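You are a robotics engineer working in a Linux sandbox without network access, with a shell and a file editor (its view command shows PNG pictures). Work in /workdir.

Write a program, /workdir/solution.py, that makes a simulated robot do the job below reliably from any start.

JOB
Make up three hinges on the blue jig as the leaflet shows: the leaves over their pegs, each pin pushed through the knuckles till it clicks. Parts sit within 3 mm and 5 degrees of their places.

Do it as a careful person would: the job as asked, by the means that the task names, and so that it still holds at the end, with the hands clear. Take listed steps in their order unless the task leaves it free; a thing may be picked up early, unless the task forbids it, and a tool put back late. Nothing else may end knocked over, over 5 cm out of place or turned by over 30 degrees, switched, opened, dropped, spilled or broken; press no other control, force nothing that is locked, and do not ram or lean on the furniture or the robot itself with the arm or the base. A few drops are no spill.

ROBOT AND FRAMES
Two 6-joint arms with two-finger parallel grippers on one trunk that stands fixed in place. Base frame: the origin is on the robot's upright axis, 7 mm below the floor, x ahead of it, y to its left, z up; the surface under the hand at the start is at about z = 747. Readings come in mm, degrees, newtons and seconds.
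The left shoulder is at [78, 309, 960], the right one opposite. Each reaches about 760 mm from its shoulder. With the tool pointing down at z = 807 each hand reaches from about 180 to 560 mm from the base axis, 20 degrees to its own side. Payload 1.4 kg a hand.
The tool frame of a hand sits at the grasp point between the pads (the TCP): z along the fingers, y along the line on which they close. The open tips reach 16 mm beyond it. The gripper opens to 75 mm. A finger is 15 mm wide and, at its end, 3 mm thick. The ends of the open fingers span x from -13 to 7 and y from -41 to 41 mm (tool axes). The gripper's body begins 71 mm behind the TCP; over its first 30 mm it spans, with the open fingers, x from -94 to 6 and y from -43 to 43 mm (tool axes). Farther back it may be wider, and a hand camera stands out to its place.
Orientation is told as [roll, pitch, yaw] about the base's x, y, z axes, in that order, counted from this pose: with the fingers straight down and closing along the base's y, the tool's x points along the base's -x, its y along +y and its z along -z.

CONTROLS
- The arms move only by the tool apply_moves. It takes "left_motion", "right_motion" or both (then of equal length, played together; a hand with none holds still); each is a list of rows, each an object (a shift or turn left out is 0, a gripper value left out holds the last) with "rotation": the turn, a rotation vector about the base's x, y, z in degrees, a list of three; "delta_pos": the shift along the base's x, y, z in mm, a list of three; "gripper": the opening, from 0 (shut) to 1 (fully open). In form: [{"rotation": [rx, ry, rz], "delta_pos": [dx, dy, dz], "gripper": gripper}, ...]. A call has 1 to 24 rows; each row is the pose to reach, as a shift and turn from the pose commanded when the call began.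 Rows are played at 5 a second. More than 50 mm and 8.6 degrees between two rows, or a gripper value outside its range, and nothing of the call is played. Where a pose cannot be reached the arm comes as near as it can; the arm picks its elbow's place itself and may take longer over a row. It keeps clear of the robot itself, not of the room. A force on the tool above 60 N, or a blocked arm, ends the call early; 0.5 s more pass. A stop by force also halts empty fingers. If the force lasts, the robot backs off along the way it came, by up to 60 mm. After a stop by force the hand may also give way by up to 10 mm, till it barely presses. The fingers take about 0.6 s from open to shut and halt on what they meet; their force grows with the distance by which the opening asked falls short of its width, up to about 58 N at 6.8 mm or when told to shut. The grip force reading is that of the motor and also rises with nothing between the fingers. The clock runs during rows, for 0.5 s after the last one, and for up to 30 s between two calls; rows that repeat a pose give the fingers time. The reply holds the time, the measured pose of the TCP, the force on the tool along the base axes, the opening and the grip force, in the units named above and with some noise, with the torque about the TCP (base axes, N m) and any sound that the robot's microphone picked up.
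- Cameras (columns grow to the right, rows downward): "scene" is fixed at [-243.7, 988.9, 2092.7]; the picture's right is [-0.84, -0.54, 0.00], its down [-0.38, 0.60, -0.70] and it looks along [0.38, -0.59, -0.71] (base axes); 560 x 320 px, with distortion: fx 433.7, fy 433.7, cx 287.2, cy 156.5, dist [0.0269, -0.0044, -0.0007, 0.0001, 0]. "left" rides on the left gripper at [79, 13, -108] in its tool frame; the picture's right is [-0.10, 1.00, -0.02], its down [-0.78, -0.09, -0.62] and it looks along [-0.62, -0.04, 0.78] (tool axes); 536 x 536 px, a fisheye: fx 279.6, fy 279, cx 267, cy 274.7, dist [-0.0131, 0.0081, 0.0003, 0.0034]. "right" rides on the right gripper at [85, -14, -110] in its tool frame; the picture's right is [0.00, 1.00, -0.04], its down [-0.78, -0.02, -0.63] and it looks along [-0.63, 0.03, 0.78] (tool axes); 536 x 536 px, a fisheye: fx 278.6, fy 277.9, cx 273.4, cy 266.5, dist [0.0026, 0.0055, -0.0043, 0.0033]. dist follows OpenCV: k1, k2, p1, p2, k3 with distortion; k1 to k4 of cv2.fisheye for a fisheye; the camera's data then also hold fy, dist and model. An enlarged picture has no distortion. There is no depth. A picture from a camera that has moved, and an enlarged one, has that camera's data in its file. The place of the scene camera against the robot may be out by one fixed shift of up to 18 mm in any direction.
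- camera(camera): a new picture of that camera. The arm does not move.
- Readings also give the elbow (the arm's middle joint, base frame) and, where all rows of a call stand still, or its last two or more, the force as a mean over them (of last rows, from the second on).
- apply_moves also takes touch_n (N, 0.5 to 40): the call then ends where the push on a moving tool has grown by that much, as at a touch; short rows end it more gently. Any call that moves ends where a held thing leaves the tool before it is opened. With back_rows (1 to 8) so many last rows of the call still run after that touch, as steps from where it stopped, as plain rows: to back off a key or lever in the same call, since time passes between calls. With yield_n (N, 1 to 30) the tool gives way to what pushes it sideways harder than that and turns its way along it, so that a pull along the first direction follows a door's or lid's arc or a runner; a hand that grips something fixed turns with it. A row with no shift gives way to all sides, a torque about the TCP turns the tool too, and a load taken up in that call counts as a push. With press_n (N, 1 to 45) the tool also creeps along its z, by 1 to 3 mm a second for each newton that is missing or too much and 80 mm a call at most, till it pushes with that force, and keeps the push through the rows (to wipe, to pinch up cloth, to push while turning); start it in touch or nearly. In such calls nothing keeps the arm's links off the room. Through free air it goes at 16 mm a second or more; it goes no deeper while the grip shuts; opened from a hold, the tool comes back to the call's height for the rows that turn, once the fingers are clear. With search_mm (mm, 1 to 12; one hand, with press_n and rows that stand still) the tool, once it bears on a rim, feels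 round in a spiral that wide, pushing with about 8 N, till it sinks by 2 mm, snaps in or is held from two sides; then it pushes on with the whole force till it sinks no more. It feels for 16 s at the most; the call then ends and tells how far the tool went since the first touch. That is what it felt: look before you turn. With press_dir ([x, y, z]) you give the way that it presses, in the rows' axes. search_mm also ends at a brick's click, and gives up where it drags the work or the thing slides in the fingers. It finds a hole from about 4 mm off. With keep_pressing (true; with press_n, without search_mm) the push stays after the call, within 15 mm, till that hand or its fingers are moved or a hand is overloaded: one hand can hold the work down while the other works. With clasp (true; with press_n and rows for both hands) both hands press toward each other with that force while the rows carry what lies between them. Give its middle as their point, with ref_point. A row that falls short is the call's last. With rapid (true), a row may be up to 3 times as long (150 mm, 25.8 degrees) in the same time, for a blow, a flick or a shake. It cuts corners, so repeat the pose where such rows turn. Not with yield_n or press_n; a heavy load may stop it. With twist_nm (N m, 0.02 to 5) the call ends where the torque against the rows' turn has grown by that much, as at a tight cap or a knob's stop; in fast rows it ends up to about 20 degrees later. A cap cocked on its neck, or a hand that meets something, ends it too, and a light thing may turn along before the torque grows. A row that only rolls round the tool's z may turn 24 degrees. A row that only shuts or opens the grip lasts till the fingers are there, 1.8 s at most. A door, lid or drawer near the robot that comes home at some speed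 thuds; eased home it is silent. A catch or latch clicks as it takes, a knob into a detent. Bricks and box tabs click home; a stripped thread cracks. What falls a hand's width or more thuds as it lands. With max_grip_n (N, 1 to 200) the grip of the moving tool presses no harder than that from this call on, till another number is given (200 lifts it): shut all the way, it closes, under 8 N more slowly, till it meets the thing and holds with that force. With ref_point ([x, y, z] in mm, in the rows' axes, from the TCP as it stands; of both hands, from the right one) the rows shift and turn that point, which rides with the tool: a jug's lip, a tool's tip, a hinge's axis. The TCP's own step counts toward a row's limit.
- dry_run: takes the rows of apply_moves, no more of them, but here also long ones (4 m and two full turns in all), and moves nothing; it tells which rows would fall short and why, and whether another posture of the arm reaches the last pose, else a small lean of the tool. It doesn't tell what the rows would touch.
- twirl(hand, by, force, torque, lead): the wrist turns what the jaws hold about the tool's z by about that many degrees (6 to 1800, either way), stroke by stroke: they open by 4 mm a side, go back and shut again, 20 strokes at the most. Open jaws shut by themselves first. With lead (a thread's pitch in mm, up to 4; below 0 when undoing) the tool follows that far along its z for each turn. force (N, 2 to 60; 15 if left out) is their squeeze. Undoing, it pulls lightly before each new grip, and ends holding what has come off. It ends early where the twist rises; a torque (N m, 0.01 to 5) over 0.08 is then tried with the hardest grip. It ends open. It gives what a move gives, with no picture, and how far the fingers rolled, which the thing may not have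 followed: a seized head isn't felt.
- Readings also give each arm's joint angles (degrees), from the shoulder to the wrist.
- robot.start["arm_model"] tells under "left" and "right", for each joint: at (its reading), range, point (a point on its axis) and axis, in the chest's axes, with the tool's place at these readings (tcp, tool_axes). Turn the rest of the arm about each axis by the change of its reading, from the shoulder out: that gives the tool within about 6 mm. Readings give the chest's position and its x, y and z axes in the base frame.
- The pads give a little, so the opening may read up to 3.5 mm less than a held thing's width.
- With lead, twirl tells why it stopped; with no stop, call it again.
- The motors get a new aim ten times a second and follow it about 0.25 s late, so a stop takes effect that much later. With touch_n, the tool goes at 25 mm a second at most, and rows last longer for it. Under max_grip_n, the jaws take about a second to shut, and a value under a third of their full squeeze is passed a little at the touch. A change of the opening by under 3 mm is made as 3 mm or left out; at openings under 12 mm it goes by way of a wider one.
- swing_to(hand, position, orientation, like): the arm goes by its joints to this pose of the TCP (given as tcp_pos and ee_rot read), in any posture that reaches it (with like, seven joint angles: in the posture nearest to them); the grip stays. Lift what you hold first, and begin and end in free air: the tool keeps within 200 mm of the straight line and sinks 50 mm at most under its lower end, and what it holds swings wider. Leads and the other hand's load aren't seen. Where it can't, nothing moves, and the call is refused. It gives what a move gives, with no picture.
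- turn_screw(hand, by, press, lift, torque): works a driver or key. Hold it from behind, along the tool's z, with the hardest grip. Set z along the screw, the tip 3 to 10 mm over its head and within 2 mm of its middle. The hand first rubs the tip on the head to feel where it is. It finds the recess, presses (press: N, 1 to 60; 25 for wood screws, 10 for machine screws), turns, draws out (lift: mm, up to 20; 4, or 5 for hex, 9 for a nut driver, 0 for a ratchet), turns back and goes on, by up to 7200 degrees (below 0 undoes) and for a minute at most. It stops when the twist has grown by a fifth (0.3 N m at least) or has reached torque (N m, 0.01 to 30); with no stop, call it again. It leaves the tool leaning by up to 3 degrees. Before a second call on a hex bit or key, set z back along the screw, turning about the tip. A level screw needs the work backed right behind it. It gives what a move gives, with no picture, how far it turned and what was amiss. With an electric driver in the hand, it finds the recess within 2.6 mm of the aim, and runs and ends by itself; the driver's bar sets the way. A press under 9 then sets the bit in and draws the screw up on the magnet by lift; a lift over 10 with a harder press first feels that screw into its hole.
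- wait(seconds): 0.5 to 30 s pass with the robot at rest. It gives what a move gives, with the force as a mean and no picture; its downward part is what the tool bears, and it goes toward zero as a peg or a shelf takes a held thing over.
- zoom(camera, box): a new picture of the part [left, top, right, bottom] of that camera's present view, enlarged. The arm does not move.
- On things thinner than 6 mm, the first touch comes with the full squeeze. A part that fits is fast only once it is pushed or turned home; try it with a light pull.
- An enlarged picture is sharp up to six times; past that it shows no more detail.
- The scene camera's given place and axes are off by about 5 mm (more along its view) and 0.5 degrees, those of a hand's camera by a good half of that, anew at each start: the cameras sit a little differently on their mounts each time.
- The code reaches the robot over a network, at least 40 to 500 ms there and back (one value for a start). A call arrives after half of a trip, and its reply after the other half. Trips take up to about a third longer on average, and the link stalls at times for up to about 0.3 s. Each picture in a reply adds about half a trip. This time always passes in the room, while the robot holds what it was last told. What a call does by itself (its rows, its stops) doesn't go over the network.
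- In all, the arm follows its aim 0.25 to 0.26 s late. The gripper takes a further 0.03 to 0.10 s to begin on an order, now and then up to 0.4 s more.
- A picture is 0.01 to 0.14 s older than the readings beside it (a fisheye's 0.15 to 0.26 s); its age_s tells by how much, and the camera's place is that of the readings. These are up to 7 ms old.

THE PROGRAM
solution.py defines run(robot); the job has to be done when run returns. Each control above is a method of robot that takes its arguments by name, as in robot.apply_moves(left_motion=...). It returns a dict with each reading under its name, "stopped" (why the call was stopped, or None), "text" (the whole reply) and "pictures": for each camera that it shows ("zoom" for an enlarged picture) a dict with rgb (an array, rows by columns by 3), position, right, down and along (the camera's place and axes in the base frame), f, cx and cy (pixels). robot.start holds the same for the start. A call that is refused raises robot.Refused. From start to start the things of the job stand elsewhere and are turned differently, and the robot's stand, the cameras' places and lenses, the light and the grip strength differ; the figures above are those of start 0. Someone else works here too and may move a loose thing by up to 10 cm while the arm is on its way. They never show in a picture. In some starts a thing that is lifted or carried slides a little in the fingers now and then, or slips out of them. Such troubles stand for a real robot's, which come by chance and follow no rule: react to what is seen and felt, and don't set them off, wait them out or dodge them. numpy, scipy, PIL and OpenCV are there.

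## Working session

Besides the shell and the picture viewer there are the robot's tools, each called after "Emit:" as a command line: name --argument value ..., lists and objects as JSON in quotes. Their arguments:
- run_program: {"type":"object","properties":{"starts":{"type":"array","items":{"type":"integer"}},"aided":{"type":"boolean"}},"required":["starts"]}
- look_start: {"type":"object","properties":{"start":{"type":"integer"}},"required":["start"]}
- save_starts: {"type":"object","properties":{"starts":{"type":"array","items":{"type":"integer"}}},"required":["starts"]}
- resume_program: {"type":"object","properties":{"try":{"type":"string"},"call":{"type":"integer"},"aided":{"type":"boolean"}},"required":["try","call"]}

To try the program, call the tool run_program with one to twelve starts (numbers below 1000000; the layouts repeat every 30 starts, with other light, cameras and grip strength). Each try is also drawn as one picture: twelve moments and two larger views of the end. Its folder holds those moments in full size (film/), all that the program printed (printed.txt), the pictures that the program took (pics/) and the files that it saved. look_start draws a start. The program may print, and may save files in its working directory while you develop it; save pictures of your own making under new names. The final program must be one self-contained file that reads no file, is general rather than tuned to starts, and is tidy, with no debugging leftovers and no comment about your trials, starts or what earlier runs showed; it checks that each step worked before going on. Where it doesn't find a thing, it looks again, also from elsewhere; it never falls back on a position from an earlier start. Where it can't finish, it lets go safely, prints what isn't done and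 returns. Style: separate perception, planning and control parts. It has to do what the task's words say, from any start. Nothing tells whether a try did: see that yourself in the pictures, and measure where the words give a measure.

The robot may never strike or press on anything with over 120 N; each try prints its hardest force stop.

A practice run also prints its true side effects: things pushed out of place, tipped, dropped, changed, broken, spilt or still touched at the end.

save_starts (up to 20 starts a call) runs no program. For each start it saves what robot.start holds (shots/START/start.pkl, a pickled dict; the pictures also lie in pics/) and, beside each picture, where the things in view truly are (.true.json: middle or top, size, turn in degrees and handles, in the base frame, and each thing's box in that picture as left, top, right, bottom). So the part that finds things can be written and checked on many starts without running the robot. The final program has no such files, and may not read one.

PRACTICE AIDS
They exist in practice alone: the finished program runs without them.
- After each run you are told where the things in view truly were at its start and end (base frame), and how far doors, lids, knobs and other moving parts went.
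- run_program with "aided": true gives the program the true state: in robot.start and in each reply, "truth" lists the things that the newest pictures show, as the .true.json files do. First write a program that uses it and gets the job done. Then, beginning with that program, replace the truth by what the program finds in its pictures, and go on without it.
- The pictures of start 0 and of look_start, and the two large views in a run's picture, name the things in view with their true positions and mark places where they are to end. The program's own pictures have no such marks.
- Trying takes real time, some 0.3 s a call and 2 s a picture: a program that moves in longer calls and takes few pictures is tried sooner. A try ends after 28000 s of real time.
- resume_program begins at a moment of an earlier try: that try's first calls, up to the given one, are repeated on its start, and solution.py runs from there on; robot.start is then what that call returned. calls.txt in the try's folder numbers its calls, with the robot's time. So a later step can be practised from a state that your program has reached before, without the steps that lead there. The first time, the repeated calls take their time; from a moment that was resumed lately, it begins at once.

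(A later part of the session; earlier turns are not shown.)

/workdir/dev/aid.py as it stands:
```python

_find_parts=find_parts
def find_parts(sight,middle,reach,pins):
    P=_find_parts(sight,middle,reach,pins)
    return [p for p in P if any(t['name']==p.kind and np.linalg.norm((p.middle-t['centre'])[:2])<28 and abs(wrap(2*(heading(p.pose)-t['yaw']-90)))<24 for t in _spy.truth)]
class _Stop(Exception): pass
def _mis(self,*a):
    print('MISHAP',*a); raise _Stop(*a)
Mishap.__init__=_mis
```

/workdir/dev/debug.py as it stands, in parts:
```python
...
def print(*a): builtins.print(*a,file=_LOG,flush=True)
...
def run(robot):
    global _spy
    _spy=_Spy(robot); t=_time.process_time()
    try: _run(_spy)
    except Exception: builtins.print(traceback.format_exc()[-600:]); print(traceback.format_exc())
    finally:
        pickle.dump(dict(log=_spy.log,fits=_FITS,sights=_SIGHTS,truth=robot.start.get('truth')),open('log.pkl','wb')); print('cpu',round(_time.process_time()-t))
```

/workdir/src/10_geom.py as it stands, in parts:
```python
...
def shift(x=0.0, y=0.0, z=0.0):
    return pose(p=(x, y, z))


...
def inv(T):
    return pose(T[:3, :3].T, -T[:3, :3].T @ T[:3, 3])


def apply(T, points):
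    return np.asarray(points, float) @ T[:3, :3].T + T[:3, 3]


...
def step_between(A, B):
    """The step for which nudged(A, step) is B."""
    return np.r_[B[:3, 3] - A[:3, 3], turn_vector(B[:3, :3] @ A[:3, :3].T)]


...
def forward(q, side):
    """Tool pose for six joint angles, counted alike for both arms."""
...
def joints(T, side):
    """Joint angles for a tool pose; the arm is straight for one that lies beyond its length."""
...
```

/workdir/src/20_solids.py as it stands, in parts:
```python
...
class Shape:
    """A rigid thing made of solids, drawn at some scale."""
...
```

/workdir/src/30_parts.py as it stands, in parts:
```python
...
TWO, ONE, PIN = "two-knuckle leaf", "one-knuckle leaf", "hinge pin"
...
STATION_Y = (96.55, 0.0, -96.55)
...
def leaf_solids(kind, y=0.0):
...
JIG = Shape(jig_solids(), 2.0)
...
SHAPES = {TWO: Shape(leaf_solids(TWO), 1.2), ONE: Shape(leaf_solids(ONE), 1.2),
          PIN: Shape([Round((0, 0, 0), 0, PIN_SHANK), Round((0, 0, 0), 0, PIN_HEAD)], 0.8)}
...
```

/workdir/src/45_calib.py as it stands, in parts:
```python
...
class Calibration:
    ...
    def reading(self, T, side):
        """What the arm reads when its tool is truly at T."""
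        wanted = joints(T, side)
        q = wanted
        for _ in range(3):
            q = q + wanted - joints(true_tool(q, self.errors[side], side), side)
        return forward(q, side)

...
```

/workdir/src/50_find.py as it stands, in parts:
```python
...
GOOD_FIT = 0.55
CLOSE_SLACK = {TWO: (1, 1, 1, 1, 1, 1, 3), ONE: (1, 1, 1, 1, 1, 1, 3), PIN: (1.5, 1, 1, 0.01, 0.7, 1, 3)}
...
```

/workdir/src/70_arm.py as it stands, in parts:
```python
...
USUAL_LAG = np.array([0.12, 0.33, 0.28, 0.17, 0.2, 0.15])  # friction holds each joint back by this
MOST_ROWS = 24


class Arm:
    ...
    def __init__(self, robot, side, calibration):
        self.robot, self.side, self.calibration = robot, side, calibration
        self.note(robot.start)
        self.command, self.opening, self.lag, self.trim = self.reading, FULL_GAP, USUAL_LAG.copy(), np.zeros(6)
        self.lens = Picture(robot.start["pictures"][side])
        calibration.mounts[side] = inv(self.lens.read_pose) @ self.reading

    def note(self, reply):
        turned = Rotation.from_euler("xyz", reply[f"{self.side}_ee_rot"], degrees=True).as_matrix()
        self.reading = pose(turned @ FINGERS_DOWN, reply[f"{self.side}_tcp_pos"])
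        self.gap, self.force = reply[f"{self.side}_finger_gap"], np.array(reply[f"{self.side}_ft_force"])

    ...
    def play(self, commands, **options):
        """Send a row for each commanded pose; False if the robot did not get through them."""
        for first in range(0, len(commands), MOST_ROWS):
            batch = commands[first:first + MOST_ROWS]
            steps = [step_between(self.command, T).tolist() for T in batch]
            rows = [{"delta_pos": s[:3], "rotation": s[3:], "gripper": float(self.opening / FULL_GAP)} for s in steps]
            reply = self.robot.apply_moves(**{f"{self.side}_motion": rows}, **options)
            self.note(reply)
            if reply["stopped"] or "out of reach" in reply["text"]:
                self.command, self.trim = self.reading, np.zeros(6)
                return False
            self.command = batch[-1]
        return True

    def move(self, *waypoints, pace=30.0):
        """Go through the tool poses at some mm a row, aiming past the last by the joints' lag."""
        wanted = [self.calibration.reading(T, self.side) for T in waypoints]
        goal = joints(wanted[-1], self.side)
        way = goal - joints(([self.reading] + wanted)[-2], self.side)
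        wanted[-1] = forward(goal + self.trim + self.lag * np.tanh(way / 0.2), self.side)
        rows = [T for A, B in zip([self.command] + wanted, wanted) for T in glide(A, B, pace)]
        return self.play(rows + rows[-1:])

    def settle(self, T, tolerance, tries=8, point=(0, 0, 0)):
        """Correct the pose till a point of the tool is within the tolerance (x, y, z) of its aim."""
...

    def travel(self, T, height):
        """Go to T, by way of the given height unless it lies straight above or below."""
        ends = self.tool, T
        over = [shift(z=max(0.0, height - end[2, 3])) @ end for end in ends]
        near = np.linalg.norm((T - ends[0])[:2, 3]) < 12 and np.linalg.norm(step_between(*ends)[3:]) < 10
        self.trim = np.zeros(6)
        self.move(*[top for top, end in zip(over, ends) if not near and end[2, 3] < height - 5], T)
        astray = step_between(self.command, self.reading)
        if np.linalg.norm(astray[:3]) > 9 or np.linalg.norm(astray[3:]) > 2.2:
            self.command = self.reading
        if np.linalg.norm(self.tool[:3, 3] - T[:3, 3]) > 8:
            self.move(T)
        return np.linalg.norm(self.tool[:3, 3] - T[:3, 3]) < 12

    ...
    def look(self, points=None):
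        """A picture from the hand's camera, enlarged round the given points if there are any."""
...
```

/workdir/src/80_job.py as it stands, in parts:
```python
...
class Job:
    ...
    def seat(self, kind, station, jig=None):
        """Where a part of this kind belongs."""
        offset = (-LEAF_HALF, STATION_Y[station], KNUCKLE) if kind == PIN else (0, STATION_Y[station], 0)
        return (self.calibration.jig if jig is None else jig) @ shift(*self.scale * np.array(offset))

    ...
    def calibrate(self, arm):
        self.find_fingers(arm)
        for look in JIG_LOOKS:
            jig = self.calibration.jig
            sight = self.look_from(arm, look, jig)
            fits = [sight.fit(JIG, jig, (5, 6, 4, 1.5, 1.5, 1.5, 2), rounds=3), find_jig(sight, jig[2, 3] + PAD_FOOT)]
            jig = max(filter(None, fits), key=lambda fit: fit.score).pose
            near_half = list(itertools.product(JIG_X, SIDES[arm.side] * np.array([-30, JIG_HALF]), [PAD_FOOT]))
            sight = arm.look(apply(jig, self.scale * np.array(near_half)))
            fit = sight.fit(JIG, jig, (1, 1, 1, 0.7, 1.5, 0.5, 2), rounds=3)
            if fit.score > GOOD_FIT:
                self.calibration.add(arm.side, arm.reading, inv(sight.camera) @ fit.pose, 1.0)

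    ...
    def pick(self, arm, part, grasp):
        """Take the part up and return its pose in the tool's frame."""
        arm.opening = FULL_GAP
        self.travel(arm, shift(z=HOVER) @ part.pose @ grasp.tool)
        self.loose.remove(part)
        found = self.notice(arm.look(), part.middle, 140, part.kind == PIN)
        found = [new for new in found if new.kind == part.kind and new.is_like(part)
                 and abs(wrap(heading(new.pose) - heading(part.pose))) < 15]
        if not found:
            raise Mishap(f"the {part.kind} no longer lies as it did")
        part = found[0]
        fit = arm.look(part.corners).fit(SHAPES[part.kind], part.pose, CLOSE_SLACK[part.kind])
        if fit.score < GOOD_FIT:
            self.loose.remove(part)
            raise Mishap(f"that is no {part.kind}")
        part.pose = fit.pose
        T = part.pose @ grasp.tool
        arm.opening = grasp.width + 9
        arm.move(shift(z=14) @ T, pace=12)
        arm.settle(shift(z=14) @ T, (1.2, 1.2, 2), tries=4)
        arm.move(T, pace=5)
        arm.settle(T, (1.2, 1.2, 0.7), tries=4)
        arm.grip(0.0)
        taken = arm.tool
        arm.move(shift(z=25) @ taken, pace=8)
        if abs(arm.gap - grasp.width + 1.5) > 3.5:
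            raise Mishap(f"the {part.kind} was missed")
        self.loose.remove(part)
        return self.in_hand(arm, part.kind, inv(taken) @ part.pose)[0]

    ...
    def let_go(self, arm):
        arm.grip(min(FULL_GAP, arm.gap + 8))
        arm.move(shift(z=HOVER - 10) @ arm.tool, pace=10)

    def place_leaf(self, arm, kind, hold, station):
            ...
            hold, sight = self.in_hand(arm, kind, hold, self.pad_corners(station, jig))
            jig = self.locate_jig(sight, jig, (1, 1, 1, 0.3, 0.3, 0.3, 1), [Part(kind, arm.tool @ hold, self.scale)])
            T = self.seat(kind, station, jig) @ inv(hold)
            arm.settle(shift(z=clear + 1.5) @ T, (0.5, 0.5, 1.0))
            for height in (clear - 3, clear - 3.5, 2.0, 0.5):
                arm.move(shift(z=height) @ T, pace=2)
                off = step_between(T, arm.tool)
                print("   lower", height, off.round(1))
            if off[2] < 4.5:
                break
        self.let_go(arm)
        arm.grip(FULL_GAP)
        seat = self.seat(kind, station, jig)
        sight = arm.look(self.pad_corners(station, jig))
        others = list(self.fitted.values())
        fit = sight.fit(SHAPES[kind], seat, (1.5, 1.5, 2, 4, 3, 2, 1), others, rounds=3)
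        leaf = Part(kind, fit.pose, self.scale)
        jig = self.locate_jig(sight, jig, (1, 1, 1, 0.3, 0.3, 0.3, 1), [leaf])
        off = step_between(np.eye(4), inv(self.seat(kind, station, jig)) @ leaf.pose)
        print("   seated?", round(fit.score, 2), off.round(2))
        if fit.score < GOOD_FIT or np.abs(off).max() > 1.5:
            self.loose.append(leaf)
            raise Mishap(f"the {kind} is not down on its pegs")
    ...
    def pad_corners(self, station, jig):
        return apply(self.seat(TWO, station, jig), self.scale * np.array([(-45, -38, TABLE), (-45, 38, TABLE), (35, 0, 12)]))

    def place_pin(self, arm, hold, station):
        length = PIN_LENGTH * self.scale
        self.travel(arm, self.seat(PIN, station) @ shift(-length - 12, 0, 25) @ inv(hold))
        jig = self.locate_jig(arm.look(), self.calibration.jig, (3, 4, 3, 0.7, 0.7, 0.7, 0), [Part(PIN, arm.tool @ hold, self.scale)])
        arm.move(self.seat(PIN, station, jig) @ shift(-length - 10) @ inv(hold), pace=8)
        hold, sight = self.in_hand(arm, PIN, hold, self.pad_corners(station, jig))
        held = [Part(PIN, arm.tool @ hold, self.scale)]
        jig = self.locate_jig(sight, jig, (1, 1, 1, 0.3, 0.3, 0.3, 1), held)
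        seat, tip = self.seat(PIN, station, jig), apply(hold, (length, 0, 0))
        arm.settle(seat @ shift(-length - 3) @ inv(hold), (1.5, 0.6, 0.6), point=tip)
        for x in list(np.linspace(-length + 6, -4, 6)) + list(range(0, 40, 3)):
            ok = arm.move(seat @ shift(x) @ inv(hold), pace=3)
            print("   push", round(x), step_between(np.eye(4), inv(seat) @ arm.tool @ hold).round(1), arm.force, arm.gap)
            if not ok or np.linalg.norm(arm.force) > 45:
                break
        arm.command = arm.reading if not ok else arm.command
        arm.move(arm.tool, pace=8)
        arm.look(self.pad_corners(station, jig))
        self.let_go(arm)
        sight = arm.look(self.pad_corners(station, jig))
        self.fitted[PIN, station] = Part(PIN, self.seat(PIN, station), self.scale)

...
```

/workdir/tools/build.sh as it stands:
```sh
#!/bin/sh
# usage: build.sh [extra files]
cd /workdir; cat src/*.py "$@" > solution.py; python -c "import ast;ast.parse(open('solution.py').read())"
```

View /tmp/m.png

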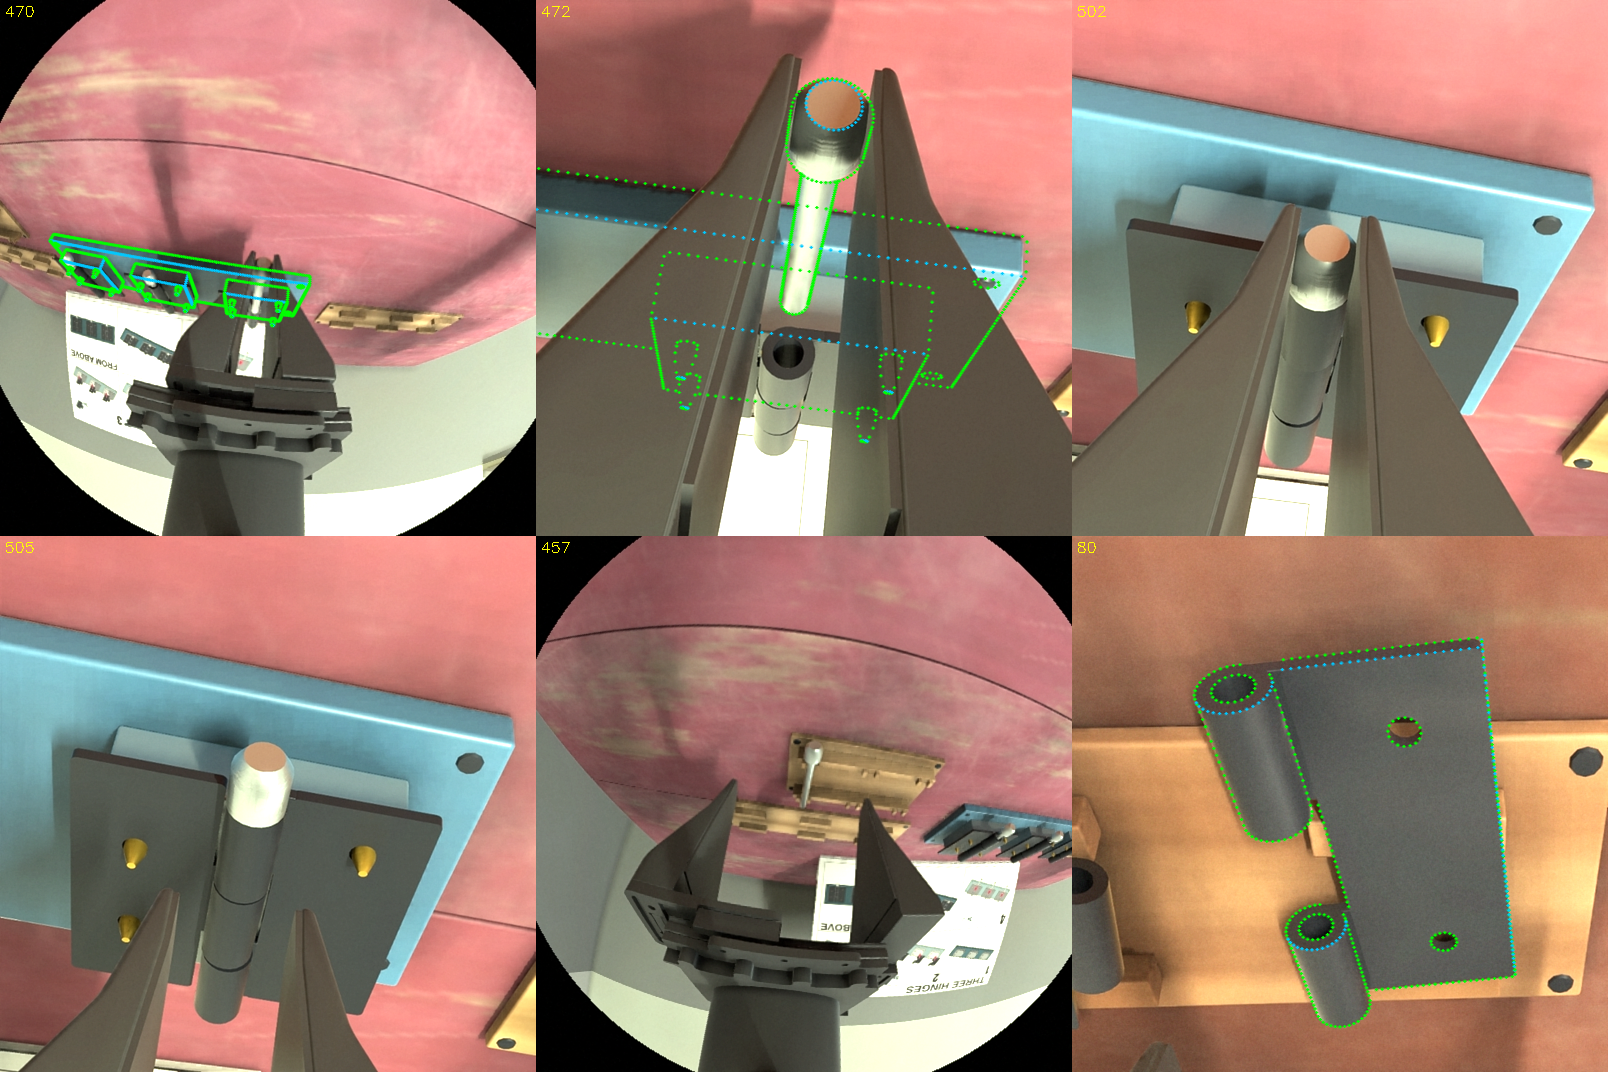

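```bash
cd /workdir && python - <<'EOF'
p='src/70_arm.py'; s=open(p).read()
s=s.replace("MOST_ROWS = 24\n","STIFFNESS = np.array([80.0, 80.0, 80.0, 12.0, 12.0, 12.0])  # of the joints, N m per radian\nMOST_ROWS = 24\n")
s=s.replace('''    def move(self, *waypoints, pace=30.0):
        """Go through the tool poses at some mm a row, aiming past the last by the joints' lag."""''','''    def give(self, q, force):
        """By how much the joints give when the fingertips push with this force."""
        tips = np.array([apply(forward(q + step, self.side), (0, 0, 8)) for step in np.r_[np.zeros((1, 6)), np.eye(6) / 10]])
        return np.degrees((tips[1:] - tips[0]) / np.radians(100) @ force / STIFFNESS)

    def move(self, *waypoints, pace=30.0, force=np.zeros(3)):
        """Go through the tool poses at some mm a row, aiming past the last by the joints' lag and give."""''')
s=s.replace("goal + self.trim + self.lag * np.tanh(way / 0.2), self.side)","goal + self.trim + self.lag * np.tanh(way / 0.2) + self.give(goal, force), self.side)")
s=s.replace('''    def travel(self, T, height):''','''    def steer(self, T):
        """Trim the next moves by how far the tool is now off the pose T."""
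        off = joints(self.calibration.reading(T, self.side), self.side) - joints(self.reading, self.side)
        self.trim = np.clip(self.trim + 0.5 * off, -60 / STIFFNESS, 60 / STIFFNESS)

    def travel(self, T, height):''')
s=s.replace("            self.note(reply)\n","            self.note(reply)\n            self.clicked |= any(\"heard\" in line and (\"snap\" in line or \"click\" in line) for line in reply[\"text\"].splitlines())\n")
s=s.replace("        self.lens = ","        self.clicked = False\n        self.lens = ")
open(p,'w').write(s)
p='src/80_job.py'; s=open(p).read()
a=s.index("        for x in list(np.linspace(-length + 6"); b=s.index("        arm.look(self.pad_corners(station, jig))\n        self.let_go(arm)")
s=s[:a]+'''        x, force, arm.clicked = -length - 3, 0.0, False
        for _ in range(50):
            step = 6.0 if force < 2 else 4.0
            arm.move(seat @ shift(x + step) @ inv(hold), pace=3, force=force * seat[:3, 0])
            off = step_between(np.eye(4), inv(seat) @ arm.tool @ hold)
            seen = ""
            if _ % 2:
                sight = arm.look(self.pad_corners(station, jig))
                leaves = [solid for kind, station in self.fitted if kind != PIN for solid in leaf_solids(kind, STATION_Y[station])]
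                fit = sight.fit(Shape(JIG.solids + leaves, 2.0), jig, (2, 2, 2, 1, 1, 1, 1), rounds=3)
                jig = fit.pose
                seen = step_between(np.eye(4), inv(self.seat(PIN, station, jig)) @ arm.tool @ hold).round(1)
            print("   push", force, off.round(1), arm.force, arm.trim.round(1), seen)
            force = max(0, force + (1.5 if off[0] - x < step / 2 else -1.0 if off[0] - x > 2 * step else 0.0))
            x = off[0]
            arm.steer(seat @ shift(x) @ inv(hold))
            if arm.clicked or force > 25:
                break
        arm.trim = np.zeros(6)
        arm.move(arm.tool, pace=8)
'''+s[b:]
s=s.replace("            if fit.score > GOOD_FIT:\n                return fit.pose","            if fit.score > 0.5:\n                return fit.pose")
s=s.replace("if off[2] < 4.5:","if off[2] < 6.3:")
s=s.replace('''        arm.move(T, pace=5)
        arm.settle(T, (1.2, 1.2, 0.7), tries=4)
''','''        print("   pre", step_between(np.eye(4), inv(part.pose) @ arm.look(part.corners).fit(SHAPES[part.kind], part.pose, CLOSE_SLACK[part.kind]).pose).round(1))
        arm.move(T, pace=5)
        for _ in range(3):
            arm.settle(T, (1.2, 1.2, 0.7), tries=4)
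            fit = arm.look(part.corners).fit(SHAPES[part.kind], part.pose, CLOSE_SLACK[part.kind])
            print("   at", step_between(np.eye(4), inv(part.pose) @ fit.pose).round(1), step_between(T, arm.tool).round(1))
            part.pose = fit.pose
            T = part.pose @ grasp.tool
            if (np.abs(step_between(T, arm.tool)[:3]) < (2, 2, 0.8)).all():
                break
''')
open(p,'w').write(s)
EOF
tools/build.sh dev/debug.py dev/aid.py; sed -i 's/builtins.print(traceback.format_exc()\[-600:\])/builtins.print(traceback.format_exc()[-120:])/' dev/debug.py; tools/build.sh dev/debug.py dev/aid.py
```

```text
(no output)
```

Emit:
run_program --starts '[3,4,5,6,7,8]' --aided true

```text
start 3: the program ran to its end; ended at 480 s after 336 calls; force stops 0; side effects: none; picture: runs/012_start3/film.png
truly, at the start (base frame, mm): two-knuckle leaf middle [442.0, 485.0, 755.0], turned -73.0 degrees; one-knuckle leaf middle [576.0, -69.0, 755.0], turned -83.0 degrees; two-knuckle leaf middle [474.0, 430.0, 755.0], turned -79.0 degrees; one-knuckle leaf middle [582.0, -150.0, 755.0], turned -79.0 degrees; two-knuckle leaf middle [487.0, 359.0, 755.0], turned -79.0 degrees; one-knuckle leaf middle [595.0, -221.0, 755.0], turned -79.0 degrees; hinge pin middle [457.0, -105.0, 755.0], turned -79.0 degrees; hinge pin middle [465.0, -146.0, 755.0], turned -79.0 degrees; hinge pin middle [473.0, -189.0, 755.0], turned -79.0 degrees
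truly, at the end (base frame, mm): two-knuckle leaf middle [462.0, 244.0, 767.0], turned -80.0 degrees; one-knuckle leaf middle [486.0, 117.0, 767.0], turned -79.0 degrees; two-knuckle leaf middle [500.0, 49.0, 767.0], turned -79.0 degrees; one-knuckle leaf middle [505.0, 19.0, 767.0], turned -80.0 degrees; two-knuckle leaf middle [481.0, 147.0, 767.0], turned -79.0 degrees; one-knuckle leaf middle [468.0, 215.0, 767.0], turned -79.0 degrees; hinge pin middle [457.0, -105.0, 755.0], turned -79.0 degrees; hinge pin middle [428.0, 15.0, 746.0], turned -74.0 degrees; hinge pin middle [473.0, -189.0, 755.0], turned -79.0 degrees

    print('MISHAP',*a); raise _Stop(*a)
                        ^^^^^^^^^^^^^^^
<run_path>._Stop: that is no hinge pin

start 4: the program ran to its end; ended at 308 s after 202 calls; force stops 0; side effects: the hand isn't clear of hg outer1; picture: runs/012_start4/film.png
truly, at the start (base frame, mm): two-knuckle leaf middle [628.0, 279.0, 766.0], turned -101.0 degrees; one-knuckle leaf middle [512.0, -300.0, 766.0], turned -101.0 degrees; two-knuckle leaf middle [591.0, 207.0, 766.0], turned -85.0 degrees; one-knuckle leaf middle [498.0, -371.0, 766.0], turned -101.0 degrees; two-knuckle leaf middle [595.0, 134.0, 766.0], turned -96.0 degrees; one-knuckle leaf middle [484.0, -441.0, 766.0], turned -101.0 degrees; hinge pin middle [399.0, -283.0, 766.0], turned -101.0 degrees; hinge pin middle [391.0, -324.0, 766.0], turned -101.0 degrees; hinge pin middle [383.0, -364.0, 766.0], turned -101.0 degrees
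truly, at the end (base frame, mm): two-knuckle leaf middle [534.0, 38.0, 777.0], turned -101.0 degrees; one-knuckle leaf middle [512.0, -300.0, 766.0], turned -101.0 degrees; two-knuckle leaf middle [515.0, -58.0, 777.0], turned -101.0 degrees; one-knuckle leaf middle [497.0, -370.0, 766.0], turned -94.0 degrees; two-knuckle leaf middle [496.0, -154.0, 777.0], turned -101.0 degrees; one-knuckle leaf middle [484.0, -441.0, 766.0], turned -101.0 degrees; hinge pin middle [399.0, -283.0, 766.0], turned -101.0 degrees; hinge pin middle [391.0, -324.0, 766.0], turned -101.0 degrees; hinge pin middle [383.0, -364.0, 766.0], turned -101.0 degrees; hinge leaflet middle [771.0, -196.0, 888.0], turned -108.0 degrees
 raise _Stop(*a)
                        ^^^^^^^^^^^^^^^
<run_path>._Stop: the one-knuckle leaf is not seen in the hand

start 5: the program ran to its end; ended at 492 s after 382 calls; force stops 0; side effects: none; picture: runs/012_start5/film.png
truly, at the start (base frame, mm): two-knuckle leaf middle [419.0, 527.0, 769.0], turned -76.0 degrees; one-knuckle leaf middle [426.0, 457.0, 769.0], turned -67.0 degrees; two-knuckle leaf middle [561.0, -54.0, 769.0], turned -72.0 degrees; one-knuckle leaf middle [574.0, -119.0, 769.0], turned -74.0 degrees; two-knuckle leaf middle [442.0, 388.0, 769.0], turned -76.0 degrees; one-knuckle leaf middle [596.0, -185.0, 769.0], turned -76.0 degrees; hinge pin middle [450.0, -74.0, 770.0], turned -76.0 degrees; hinge pin middle [461.0, -119.0, 770.0], turned -76.0 degrees; hinge pin middle [473.0, -164.0, 770.0], turned -76.0 degrees; hinge leaflet middle [655.0, 252.0, 876.0], turned -77.0 degrees
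truly, at the end (base frame, mm): two-knuckle leaf middle [434.0, 281.0, 783.0], turned -76.0 degrees; one-knuckle leaf middle [442.0, 249.0, 783.0], turned -76.0 degrees; two-knuckle leaf middle [486.0, 71.0, 783.0], turned -76.0 degrees; one-knuckle leaf middle [468.0, 145.0, 783.0], turned -76.0 degrees; two-knuckle leaf middle [460.0, 176.0, 783.0], turned -77.0 degrees; one-knuckle leaf middle [494.0, 40.0, 783.0], turned -76.0 degrees; hinge pin middle [431.0, 264.0, 782.0], turned -76.0 degrees; hinge pin middle [483.0, 54.0, 782.0], turned -76.0 degrees; hinge pin middle [473.0, -164.0, 770.0], turned -76.0 degrees; hinge leaflet middle [655.0, 252.0, 876.0], turned -77.0 degrees
',*a); raise _Stop(*a)
                        ^^^^^^^^^^^^^^^
<run_path>._Stop: the hinge pin no longer lies as it did

start 6: the program ran to its end; ended at 803 s after 544 calls; force stops 0; side effects: none; picture: runs/012_start6/film.png
truly, at the start (base frame, mm): two-knuckle leaf middle [523.0, 383.0, 761.0], turned -92.0 degrees; one-knuckle leaf middle [541.0, 298.0, 761.0], turned -82.0 degrees; two-knuckle leaf middle [581.0, -283.0, 761.0], turned 84.0 degrees; one-knuckle leaf middle [576.0, -358.0, 761.0], turned 91.0 degrees; two-knuckle leaf middle [560.0, -216.0, 761.0], turned 78.0 degrees; one-knuckle leaf middle [531.0, 231.0, 761.0], turned 101.0 degrees; hinge pin middle [450.0, -217.0, 762.0], turned -87.0 degrees; hinge pin middle [453.0, -260.0, 762.0], turned -87.0 degrees; hinge pin middle [455.0, -304.0, 762.0], turned -87.0 degrees
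truly, at the end (base frame, mm): two-knuckle leaf middle [507.0, 29.0, 774.0], turned -86.0 degrees; one-knuckle leaf middle [503.0, 99.0, 774.0], turned -86.0 degrees; two-knuckle leaf middle [512.0, -73.0, 774.0], turned -86.0 degrees; one-knuckle leaf middle [514.0, -103.0, 774.0], turned -87.0 degrees; two-knuckle leaf middle [501.0, 130.0, 774.0], turned -87.0 degrees; one-knuckle leaf middle [509.0, -2.0, 774.0], turned -87.0 degrees; hinge pin middle [495.0, 114.0, 773.0], turned -87.0 degrees; hinge pin middle [506.0, -89.0, 773.0], turned -87.0 degrees; hinge pin middle [501.0, 13.0, 774.0], turned -87.0 degrees

start 7: the program ran to its end; ended at 368 s after 149 calls; force stops 0; side effects: none; picture: runs/012_start7/film.png
truly, at the start (base frame, mm): two-knuckle leaf middle [580.0, 214.0, 749.0], turned -98.0 degrees; one-knuckle leaf middle [536.0, -364.0, 749.0], turned -94.0 degrees; two-knuckle leaf middle [569.0, 153.0, 749.0], turned -94.0 degrees; one-knuckle leaf middle [543.0, -429.0, 749.0], turned -85.0 degrees; two-knuckle leaf middle [574.0, 90.0, 749.0], turned -96.0 degrees; one-knuckle leaf middle [527.0, -508.0, 749.0], turned -94.0 degrees; hinge pin middle [421.0, -359.0, 750.0], turned -94.0 degrees; hinge pin middle [418.0, -404.0, 750.0], turned -94.0 degrees; hinge pin middle [416.0, -448.0, 750.0], turned -94.0 degrees
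truly, at the end (base frame, mm): two-knuckle leaf middle [580.0, 214.0, 749.0], turned -98.0 degrees; one-knuckle leaf middle [536.0, -364.0, 749.0], turned -94.0 degrees; two-knuckle leaf middle [569.0, 153.0, 749.0], turned -94.0 degrees; one-knuckle leaf middle [543.0, -429.0, 749.0], turned -85.0 degrees; two-knuckle leaf middle [574.0, 90.0, 749.0], turned -96.0 degrees; one-knuckle leaf middle [527.0, -508.0, 749.0], turned -94.0 degrees; hinge pin middle [421.0, -359.0, 750.0], turned -94.0 degrees; hinge pin middle [418.0, -404.0, 750.0], turned -94.0 degrees; hinge pin middle [416.0, -448.0, 750.0], turned -94.0 degrees; hinge leaflet middle [737.0, -115.0, 873.0], turned -92.0 degrees
); raise _Stop(*a)
                        ^^^^^^^^^^^^^^^
<run_path>._Stop: not every two-knuckle leaf could be fitted

start 8: the program ran to its end; ended at 563 s after 429 calls; force stops 0; side effects: none; picture: runs/012_start8/film.png
truly, at the start (base frame, mm): two-knuckle leaf middle [624.0, -131.0, 750.0], turned -67.0 degrees; one-knuckle leaf middle [514.0, 433.0, 750.0], turned -97.0 degrees; two-knuckle leaf middle [530.0, 361.0, 750.0], turned -77.0 degrees; one-knuckle leaf middle [647.0, -206.0, 750.0], turned -89.0 degrees; two-knuckle leaf middle [534.0, 292.0, 750.0], turned -78.0 degrees; one-knuckle leaf middle [660.0, -284.0, 750.0], turned -78.0 degrees; hinge pin middle [517.0, -169.0, 751.0], turned -78.0 degrees; hinge pin middle [527.0, -214.0, 751.0], turned -78.0 degrees; hinge pin middle [536.0, -259.0, 751.0], turned -78.0 degrees
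truly, at the end (base frame, mm): two-knuckle leaf middle [557.0, -24.0, 763.0], turned -77.0 degrees; one-knuckle leaf middle [590.0, 158.0, 750.0], turned -84.0 degrees; two-knuckle leaf middle [586.0, 190.0, 749.0], turned -86.0 degrees; one-knuckle leaf middle [564.0, -55.0, 763.0], turned -78.0 degrees; two-knuckle leaf middle [534.0, 81.0, 763.0], turned -77.0 degrees; one-knuckle leaf middle [541.0, 49.0, 763.0], turned -78.0 degrees; hinge pin middle [580.0, 173.0, 752.0], turned -94.0 degrees; hinge pin middle [554.0, -41.0, 763.0], turned -77.0 degrees; hinge pin middle [530.0, 63.0, 763.0], turned -77.0 degrees
```

```bash
cd /workdir; sed -n '/pick hin/,$p' runs/012_start8/dev.txt | cut -c1-150 | sed 's/  */ /g' | head -95
```

```text
[243-259] 345s pick hin right p20 at [ -95.2 -266.6 -8.3 -0. -1.4 0.3] gap-width -1.5 hold [ 1.8 0.1 -1.7 -0. 0.4 0.3] hin83 hin81 hin79
 push 0.0 [-74.9 0.7 0.2 -0.1 -0.1 -0.1] [-2.2 -0.1 -0.2] [-0. -0. -0. -0.1 0.1 0. ] 
 push 0 [-69.9 -0.7 -1. -0.2 0. -0.2] [-3.4 -1.4 0.4] [-0.1 -0. -0. -0.1 0.2 0.1] [-68.1 0.5 -2.2 -0.2 -0.6 0.1]
 push 0 [-66.9 -0.9 -1.1 -0.1 0.4 0.2] [-0.6 -1.4 -0.3] [-0.1 -0.1 0. -0.1 0.3 0.2] 
 push 1.5 [-53.5 0.5 3.4 0.3 -1.7 -0.4] [0.3 0.4 0.8] [-0. -0.3 0.2 -0.3 0.2 0. ] [-47.5 1.8 1.8 -0.3 -0.2 -1. ]
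 push 0.5 [-46.8 -0.9 -1.2 0. 0.3 -0.1] [-0.9 -0.2 -0.3] [-0.2 0.5 -0.8 0.9 0.5 0.3] 
 push 0.5 [-42.5 -0.1 -1.6 -0.4 0.8 0.3] [-5.8 -3.3 0.8] [-0.1 0.3 -0.6 0.7 0.4 0.2] [-40.9 1.2 2. -0.7 2.3 -0.5]
 push 0.5 [-41.1 -1.7 -2.2 -0.4 0.9 0.1] [-2.1 0.1 0.1] [-0.1 -0.1 0.1 -0. 0.4 0.1] 
 push 2.0 [-40.2 -1.6 -1.9 0. 0.1 -0. ] [ 0.9 0.3 -2.6] [ 0. -0.5 0.8 -0.7 0.3 -0.1] [-44.6 0.7 2.1 0.9 0.9 -0.4]
 push 3.5 [-38.9 -1.5 0.1 -0.2 0.4 -0.1] [-2.5 -0.3 -0.2] [ 0.1 -0.6 0.6 -0.6 0.3 -0.1] 
 push 5.0 [-37.5 -1.9 -0.4 -0.2 0.2 -0.1] [-4.3 -1.9 -0.2] [ 0.2 -0.7 0.8 -0.9 0.3 -0.2] [-42.6 0.8 3.2 0.7 0.8 -0.3]
 push 6.5 [-32.8 -1.9 1.1 -0.2 -0.5 -0.1] [-2.9 -1.5 -1.1] [ 0.3 -0.7 0.8 -1. 0.3 -0.2] 
 push 6.5 [-31.6 -2.3 2.4 -0.4 0.4 0. ] [-5.8 -3.6 0.5] [ 0.3 -0.4 0.3 -0.6 0.5 -0.2] [-33.8 -0.3 2.6 0.1 -0.7 0.6]
 push 8.0 [-30.6 -2.4 1.1 -0.4 0.3 -0.1] [-6.1 -3.5 0.3] [ 0.4 -0.4 0.6 -1.2 0.6 -0.4] 
 push 9.5 [-29.8 -2.6 1.1 -0.5 0.4 -0.1] [-6.2 -2. 1.9] [ 0.5 -0.5 0.8 -1.7 0.7 -0.4] [-35.3 0.2 2.6 -0.4 0.4 0.1]
 push 11.0 [-29. -2.9 1.1 -0.5 0.3 -0.1] [-9.2 -3.6 0.8] [ 0.6 -0.6 0.8 -2.2 0.9 -0.5] 
 push 12.5 [-27.9 -2.7 1.3 -0.5 0.4 -0.1] [-10.8 -3.6 0. ] [ 0.7 -0.6 0.8 -2.7 1.1 -0.6] [-34.8 0.4 3.3 -0.3 1.3 0. ]
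 push 14.0 [-27.4 -2.9 1.5 -0.5 0.4 -0.1] [-13.6 -7. 0.3] [ 0.7 -0.7 0.8 -3.3 1.2 -0.6] 
 push 15.5 [-26.5 -2.8 1.8 -0.5 0.2 -0.1] [-12.1 -4.6 0.3] [ 0.8 -0.7 0.8 -3.8 1.4 -0.7] [-34.5 0.3 3.4 -0.3 1.3 0.1]
 push 17.0 [-22.1 -2.9 2.1 -0.2 -0.3 -0.2] [-14.6 -7.1 1.4] [ 0.8 -0.7 0.8 -4.3 1.6 -0.8] 
 push 17.0 [-16.3 -2.9 1.7 0. -0.4 -0.2] [-14.1 -7.2 -0.6] [ 0.8 -0.4 0.4 -4.1 1.7 -0.8] [-23.8 0.1 2.5 0.2 -0.1 0.2]
 push 17.0 [-9.4 -2.7 1.4 -0.1 -0.6 -0.3] [-15.8 -7.5 1.6] [ 0.8 -0. -0.1 -3.7 1.8 -0.9] 
 push 17.0 [-0.6 -2.7 1.2 -0.3 -0.6 -0.3] [-15.2 -6. -0.4] [ 0.8 0.3 -0.7 -3.3 1.9 -0.9] [-7.3 -0. 2.4 0. -0.5 0.1]
 push 16.0 [ 6.6 -2.7 0.1 -0.2 0.1 -0.3] [-13.9 -7.4 0.9] [ 0.8 0.7 -0.8 -2.8 2.1 -0.9] 
 [302] None ['heard: snap']
 push 16.0 [ 8.2 -2.7 0. -0.5 0.9 -0.2] [-15.2 -7.1 1. ] [ 0.8 0.7 -0.8 -2.8 2.2 -0.9] [ 2.1 -0.1 3. -0.1 1. 0.1]
[260-308] 410s place_pin 2 jig75 jig71 jig60 jig64 jig68 jig64 jig64 jig67 jig66 jig64 jig60 jig56
 pre [ 0.1 1.5 -0.2 -0. 0.1 0.2]
 at [-0.6 1.1 -0.1 0. -0. 0.2] [ 0.8 0.8 0.4 0.2 -0.1 0.1]
[309-320] 423s pick hin right p25 at [ -93.7 -317. -6.1 0. -1. 0.9] gap-width -1.7 hold [-0.4 0.1 -1.4 -0.4 0.2 0.3] hin79 hin79 hin78
 push 0.0 [-74. -0.1 -0.5 -0.3 0. 0.3] [-1.1 -0.8 0.4] [-0. -0. 0.1 -0.2 0. 0. ] 
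 push 0 [-69.4 -0.1 -0.1 0.1 0.3 -0.1] [-1.3 -2.2 -0.5] [-0.1 -0.1 0.2 -0.2 0.1 -0.1] [-68.8 0.3 -0.5 0.4 0.1 0.6]
 push 0 [-65.2 -0.2 -1.1 -0.1 0.4 -0.1] [-1.7 -1.2 0.2] [-0. -0.2 0.4 -0.5 -0. -0.1] 
 push 0 [-61.8 -1.3 -1. -0.2 0.2 -0.2] [-1.6 -1.2 -0.7] [ 0. -0.4 0.7 -0.8 -0. -0. ] [-64.3 0.4 1. -0.3 0.6 -0.2]
 push 0 [-57.8 -1. 0.3 -0.2 0.1 -0.2] [-1.5 -1.5 -0.1] [ 0.1 -0.5 0.8 -0.9 0. 0. ] 
 push 0 [-53.4 -0.4 -1. -0.1 -0.1 0.2] [-1.6 -0.7 -1.1] [ 0.1 -0.5 0.8 -1.1 0.1 0. ] [-54.2 -1.2 -0.1 0.6 -0.4 1.5]
 push 0 [-49.2 0.1 0.5 -0.1 -0. 0. ] [-1.8 -0.8 -0.3] [ 0.1 -0.5 0.7 -1. 0.1 -0.1] 
 push 0 [-44.8 -0. 0.2 0. 0.1 -0. ] [-2.6 -1.9 -0.2] [ 0.1 -0.5 0.7 -1. 0.1 -0.1] [-45.2 -1. 1.1 0.9 -0.4 1.6]
 push 0 [-42.6 -0.2 -1.3 -0.1 0.4 0. ] [-2.2 -0.6 -0.4] [ 0.1 -0.5 0.8 -1.1 0.1 -0.1] 
 push 1.5 [-38.2 -1.3 -1.5 -0.2 0. -0.2] [-1.1 -0.4 -0.6] [ 0.1 -0.7 0.8 -1.4 0. -0.1] [-41.9 0.2 1.7 -0. 0.5 0.3]
 push 1.5 [-37.8 -1.3 0.4 -0.3 0.8 0.2] [-5.1 -4.4 0.1] [ 0.2 -0.8 0.7 -1.4 0.1 -0.1] 
 push 3.0 [-36.2 -1.4 -1. -0.4 0.2 -0.1] [-3.2 -0.9 0.2] [ 0.3 -0.8 0.8 -2.1 -0.1 -0.2] [-42.4 -0. 1.8 -0.3 0.4 0.6]
 push 4.5 [-35.4 -1.3 -0.9 -0.4 0.2 -0.2] [-5.1 -4. -0.3] [ 0.3 -0.8 0.8 -2.3 0. -0.3] 
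 push 6.0 [-29.2 -0.8 2.1 0.1 -0.5 -0.3] [-3.2 -1.4 -0.3] [ 0.3 -0.8 0.8 -2.6 0.1 -0.2] [-36.3 0.5 4.3 0.4 -0.6 0.2]
 push 6.0 [-28.7 -1.2 2.2 -0.5 0.2 -0.1] [-7.6 -3.4 1. ] [ 0.3 -0.4 0.3 -2.3 0.3 -0.1] 
 push 7.5 [-27.5 -1.6 1.1 -0.1 0.5 -0. ] [-6.5 -2.5 1.8] [ 0.3 -0.4 0.6 -2.8 0.4 -0.1] [-34.9 -0.2 2.9 0.4 0.4 0.7]
 push 9.0 [-26.6 -2.1 0.1 -0.5 0.5 -0.1] [-9.6 -3.3 0.3] [ 0.4 -0.5 0.8 -3.4 0.3 -0.2] 
 push 10.5 [-26. -2.3 0.3 -0.5 0.6 -0.1] [-10.4 -5. 0.3] [ 0.5 -0.7 0.8 -4. 0.4 -0.2] [-34.6 0.1 2.6 -0.2 0.9 0.4]
 push 12.0 [-14.5 -1.6 2.3 0.3 -1.7 -0.6] [-7.9 -2.7 0.5] [ 0.6 -0.8 0.8 -4.7 0.4 -0.3] 
 push 11.0 [ 0.5 -2.4 5.6 0.1 -2. -0.1] [-8.6 -5.2 0.4] [ 0.5 0.2 -0.8 -3. 0.8 -0. ] [-6.2 0.1 8.5 0.2 -2.2 0.1]
 [360] None ['heard: snap']
 push 10.0 [ 8.7 -2.8 3.9 -0.3 -0.2 0.2] [-8.5 -3.9 1. ] [ 0.5 0.8 -0.8 -1.1 1.3 -0.1] 
[321-365] 479s place_pin 1 hin88 jig75 jig60 jig58 jig57 jig55 jig60 jig65 jig55 jig59 jig65 jig47
 pre [ 1. 1.1 0.2 -0. -0.4 0.4]
 at [ 0.3 0.4 -0.1 0. 0.5 0.6] [-0.6 0.1 0.2 0.1 0.2 -0. ]
[366-377] 493s pick hin right p40 at [ -93. -219.2 -5.5 -0. -0.9 0.5] gap-width -1.5 hold [ 1.2 0.1 -1.4 -0.1 0.3 1.1] hin78 hin80 hin84
 push 0.0 [-74.6 0.8 0.3 0. 0.2 0. ] [ 0.4 -0.8 -0.5] [-0. -0.1 -0. -0.1 -0.1 -0. ] 
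 push 0 [-69.6 0.1 0.1 0. 0.2 0. ] [-1.5 -1.2 0.3] [-0. -0.1 0.2 -0.3 -0.1 0. ] [-71.3 0.2 0.8 -0.1 0.1 -0.1]
 push 0 [-64.2 0.4 -0.6 -0.2 0. 0.1] [-1.2 -2. 1. ] [-0. -0.2 0.3 -0.5 -0.2 0. ] 
 push 0 [-59.2 -0.1 -0.4 -0.3 0. 0.1] [-1.9 -1.5 -0.6] [-0. -0.3 0.5 -0.6 -0.2 -0.1] [-61. -0.2 1. -0.3 -0. 0.1]
 push 0 [-54.8 -0.1 -0.8 0.1 0.2 0.3] [-2. -1.4 -0.6] [-0.1 -0.4 0.7 -0.8 -0.1 -0.1] 
 push 0 [-50.4 0.3 -0.2 0. 0.3 0.1] [-1.3 -0.9 -1.3] [-0. -0.4 0.6 -0.6 -0.3 -0.2] [-51.5 0.1 1.6 -0. 0.1 0.1]
 push 0 [-46.4 0.7 -0.3 0. 0.1 0.2] [ 3.8 6. -0.3] [ 0. -0.4 0.8 -0.8 -0.5 -0.3] 
 push 0 [-45.9 -0.3 -0.7 -0.4 0.4 0.2] [-2.1 -1.6 0.5] [ 0. -0.5 0.8 -0.9 -0.6 -0.3] [-46.3 -0.2 1. -0.2 0.2 0.3]
 push 1.5 [-44.4 -0. -0.3 -0.2 0.4 0. ] [-2.8 -1.3 -0.5] [ 0.1 -0.7 0.8 -1.3 -0.6 -0.4] 
 push 3.0 [-43.2 -0.2 -1.2 -0.1 0.1 0.1] [-4.1 -0.8 -0.3] [ 0.1 -0.8 0.8 -1.9 -0.7 -0.4] [-42.9 0.4 0.1 0.1 0.2 0.3]
 push 4.5 [-42.7 -0.3 -0.2 0. 0.4 -0.1] [-4.6 -1.9 -0.7] [ 0.1 -0.8 0.8 -1.9 -0.8 -0.4] 
 push 6.0 [-37.1 -0.5 1.8 0.2 -0.5 -0.1] [-5.7 -2.9 -0.3] [ 0.2 -0.8 0.8 -2.2 -0.9 -0.4] [-40. -0.7 3.3 0.4 -0.5 1. ]
 push 6.0 [-35.9 -0.9 2.3 -0.3 0.2 -0. ] [-7.5 -4.5 -0.2] [ 0.1 -0.5 0.2 -1.7 -0.7 -0.4] 
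 push 7.5 [-34.6 -0.7 1.2 -0.5 0.2 0. ] [-8.5 -2. 0.9] [ 0.2 -0.4 0.5 -2.2 -0.7 -0.4] [-38.4 -0.6 2.9 -0.2 0.3 1.4]
 push 9.0 [-34. -1. 1. -0.5 0.4 -0. ] [-10.7 -3.9 0.9] [ 0.2 -0.5 0.8 -2.7 -0.6 -0.5] 
 push 10.5 [-33.2 -1.5 0.9 -0.3 0.3 -0. ] [-10.9 -3.6 0.6] [ 0.2 -0.6 0.8 -3.4 -0.6 -0.5] [-37.6 0.6 2. -0.4 0.6 0.5]
 push 12.0 [-32.3 -1.2 1. -0.5 0.5 0.1] [-12. -3. 1.] [ 0.2 -0.6 0.8 -3.8 -0.6 -0.5] 
 push 13.5 [-31.4 -1.9 1. -0.4 0.4 0. ] [-16.7 -8.4 1.5] [ 0.3 -0.8 0.8 -4.6 -0.7 -0.6] [-37. -0.1 2.4 -0.2 1.6 1.1]
 push 15.0 [-30.5 -1.9 1.8 -0.3 0.5 -0. ] [-15.7 -6.9 1.1] [ 0.4 -0.8 0.8 -5. -0.7 -0.7] 
 push 16.5 [-29.9 -2.5 1.5 -0.4 0.4 -0.1] [-15.7 -4.5 1.6] [ 0.5 -0.7 0.8 -5. -0.8 -0.7] [-36.5 -0.1 1.8 -0.3 1. 1.4]
 push 18.0 [-4.6 -3.1 15.3 1.5 -4.1 -1.8] [-11.4 -2.5 1.2] [ 0.6 -0.7 0.8 -5. -0.8 -0.8] 
 [421] None ['heard: snap']
 push 17.0 [ 82.7 -14.6 63.6 7.5 -16.2 -8.3] [-1.3 -1.5 -0.8] [ 0.3 0.8 -0.8 -1.4 0.5 -0.2] [ 76.8 -14.1 62.5 8.4 -14.5 -7.6]
[378-427] 555s place_pin 0 jig75 jig70 jig66 jig62 jig63 jig63 jig59 jig60 jig58 jig60 jig60 jig22
cpu 51
```

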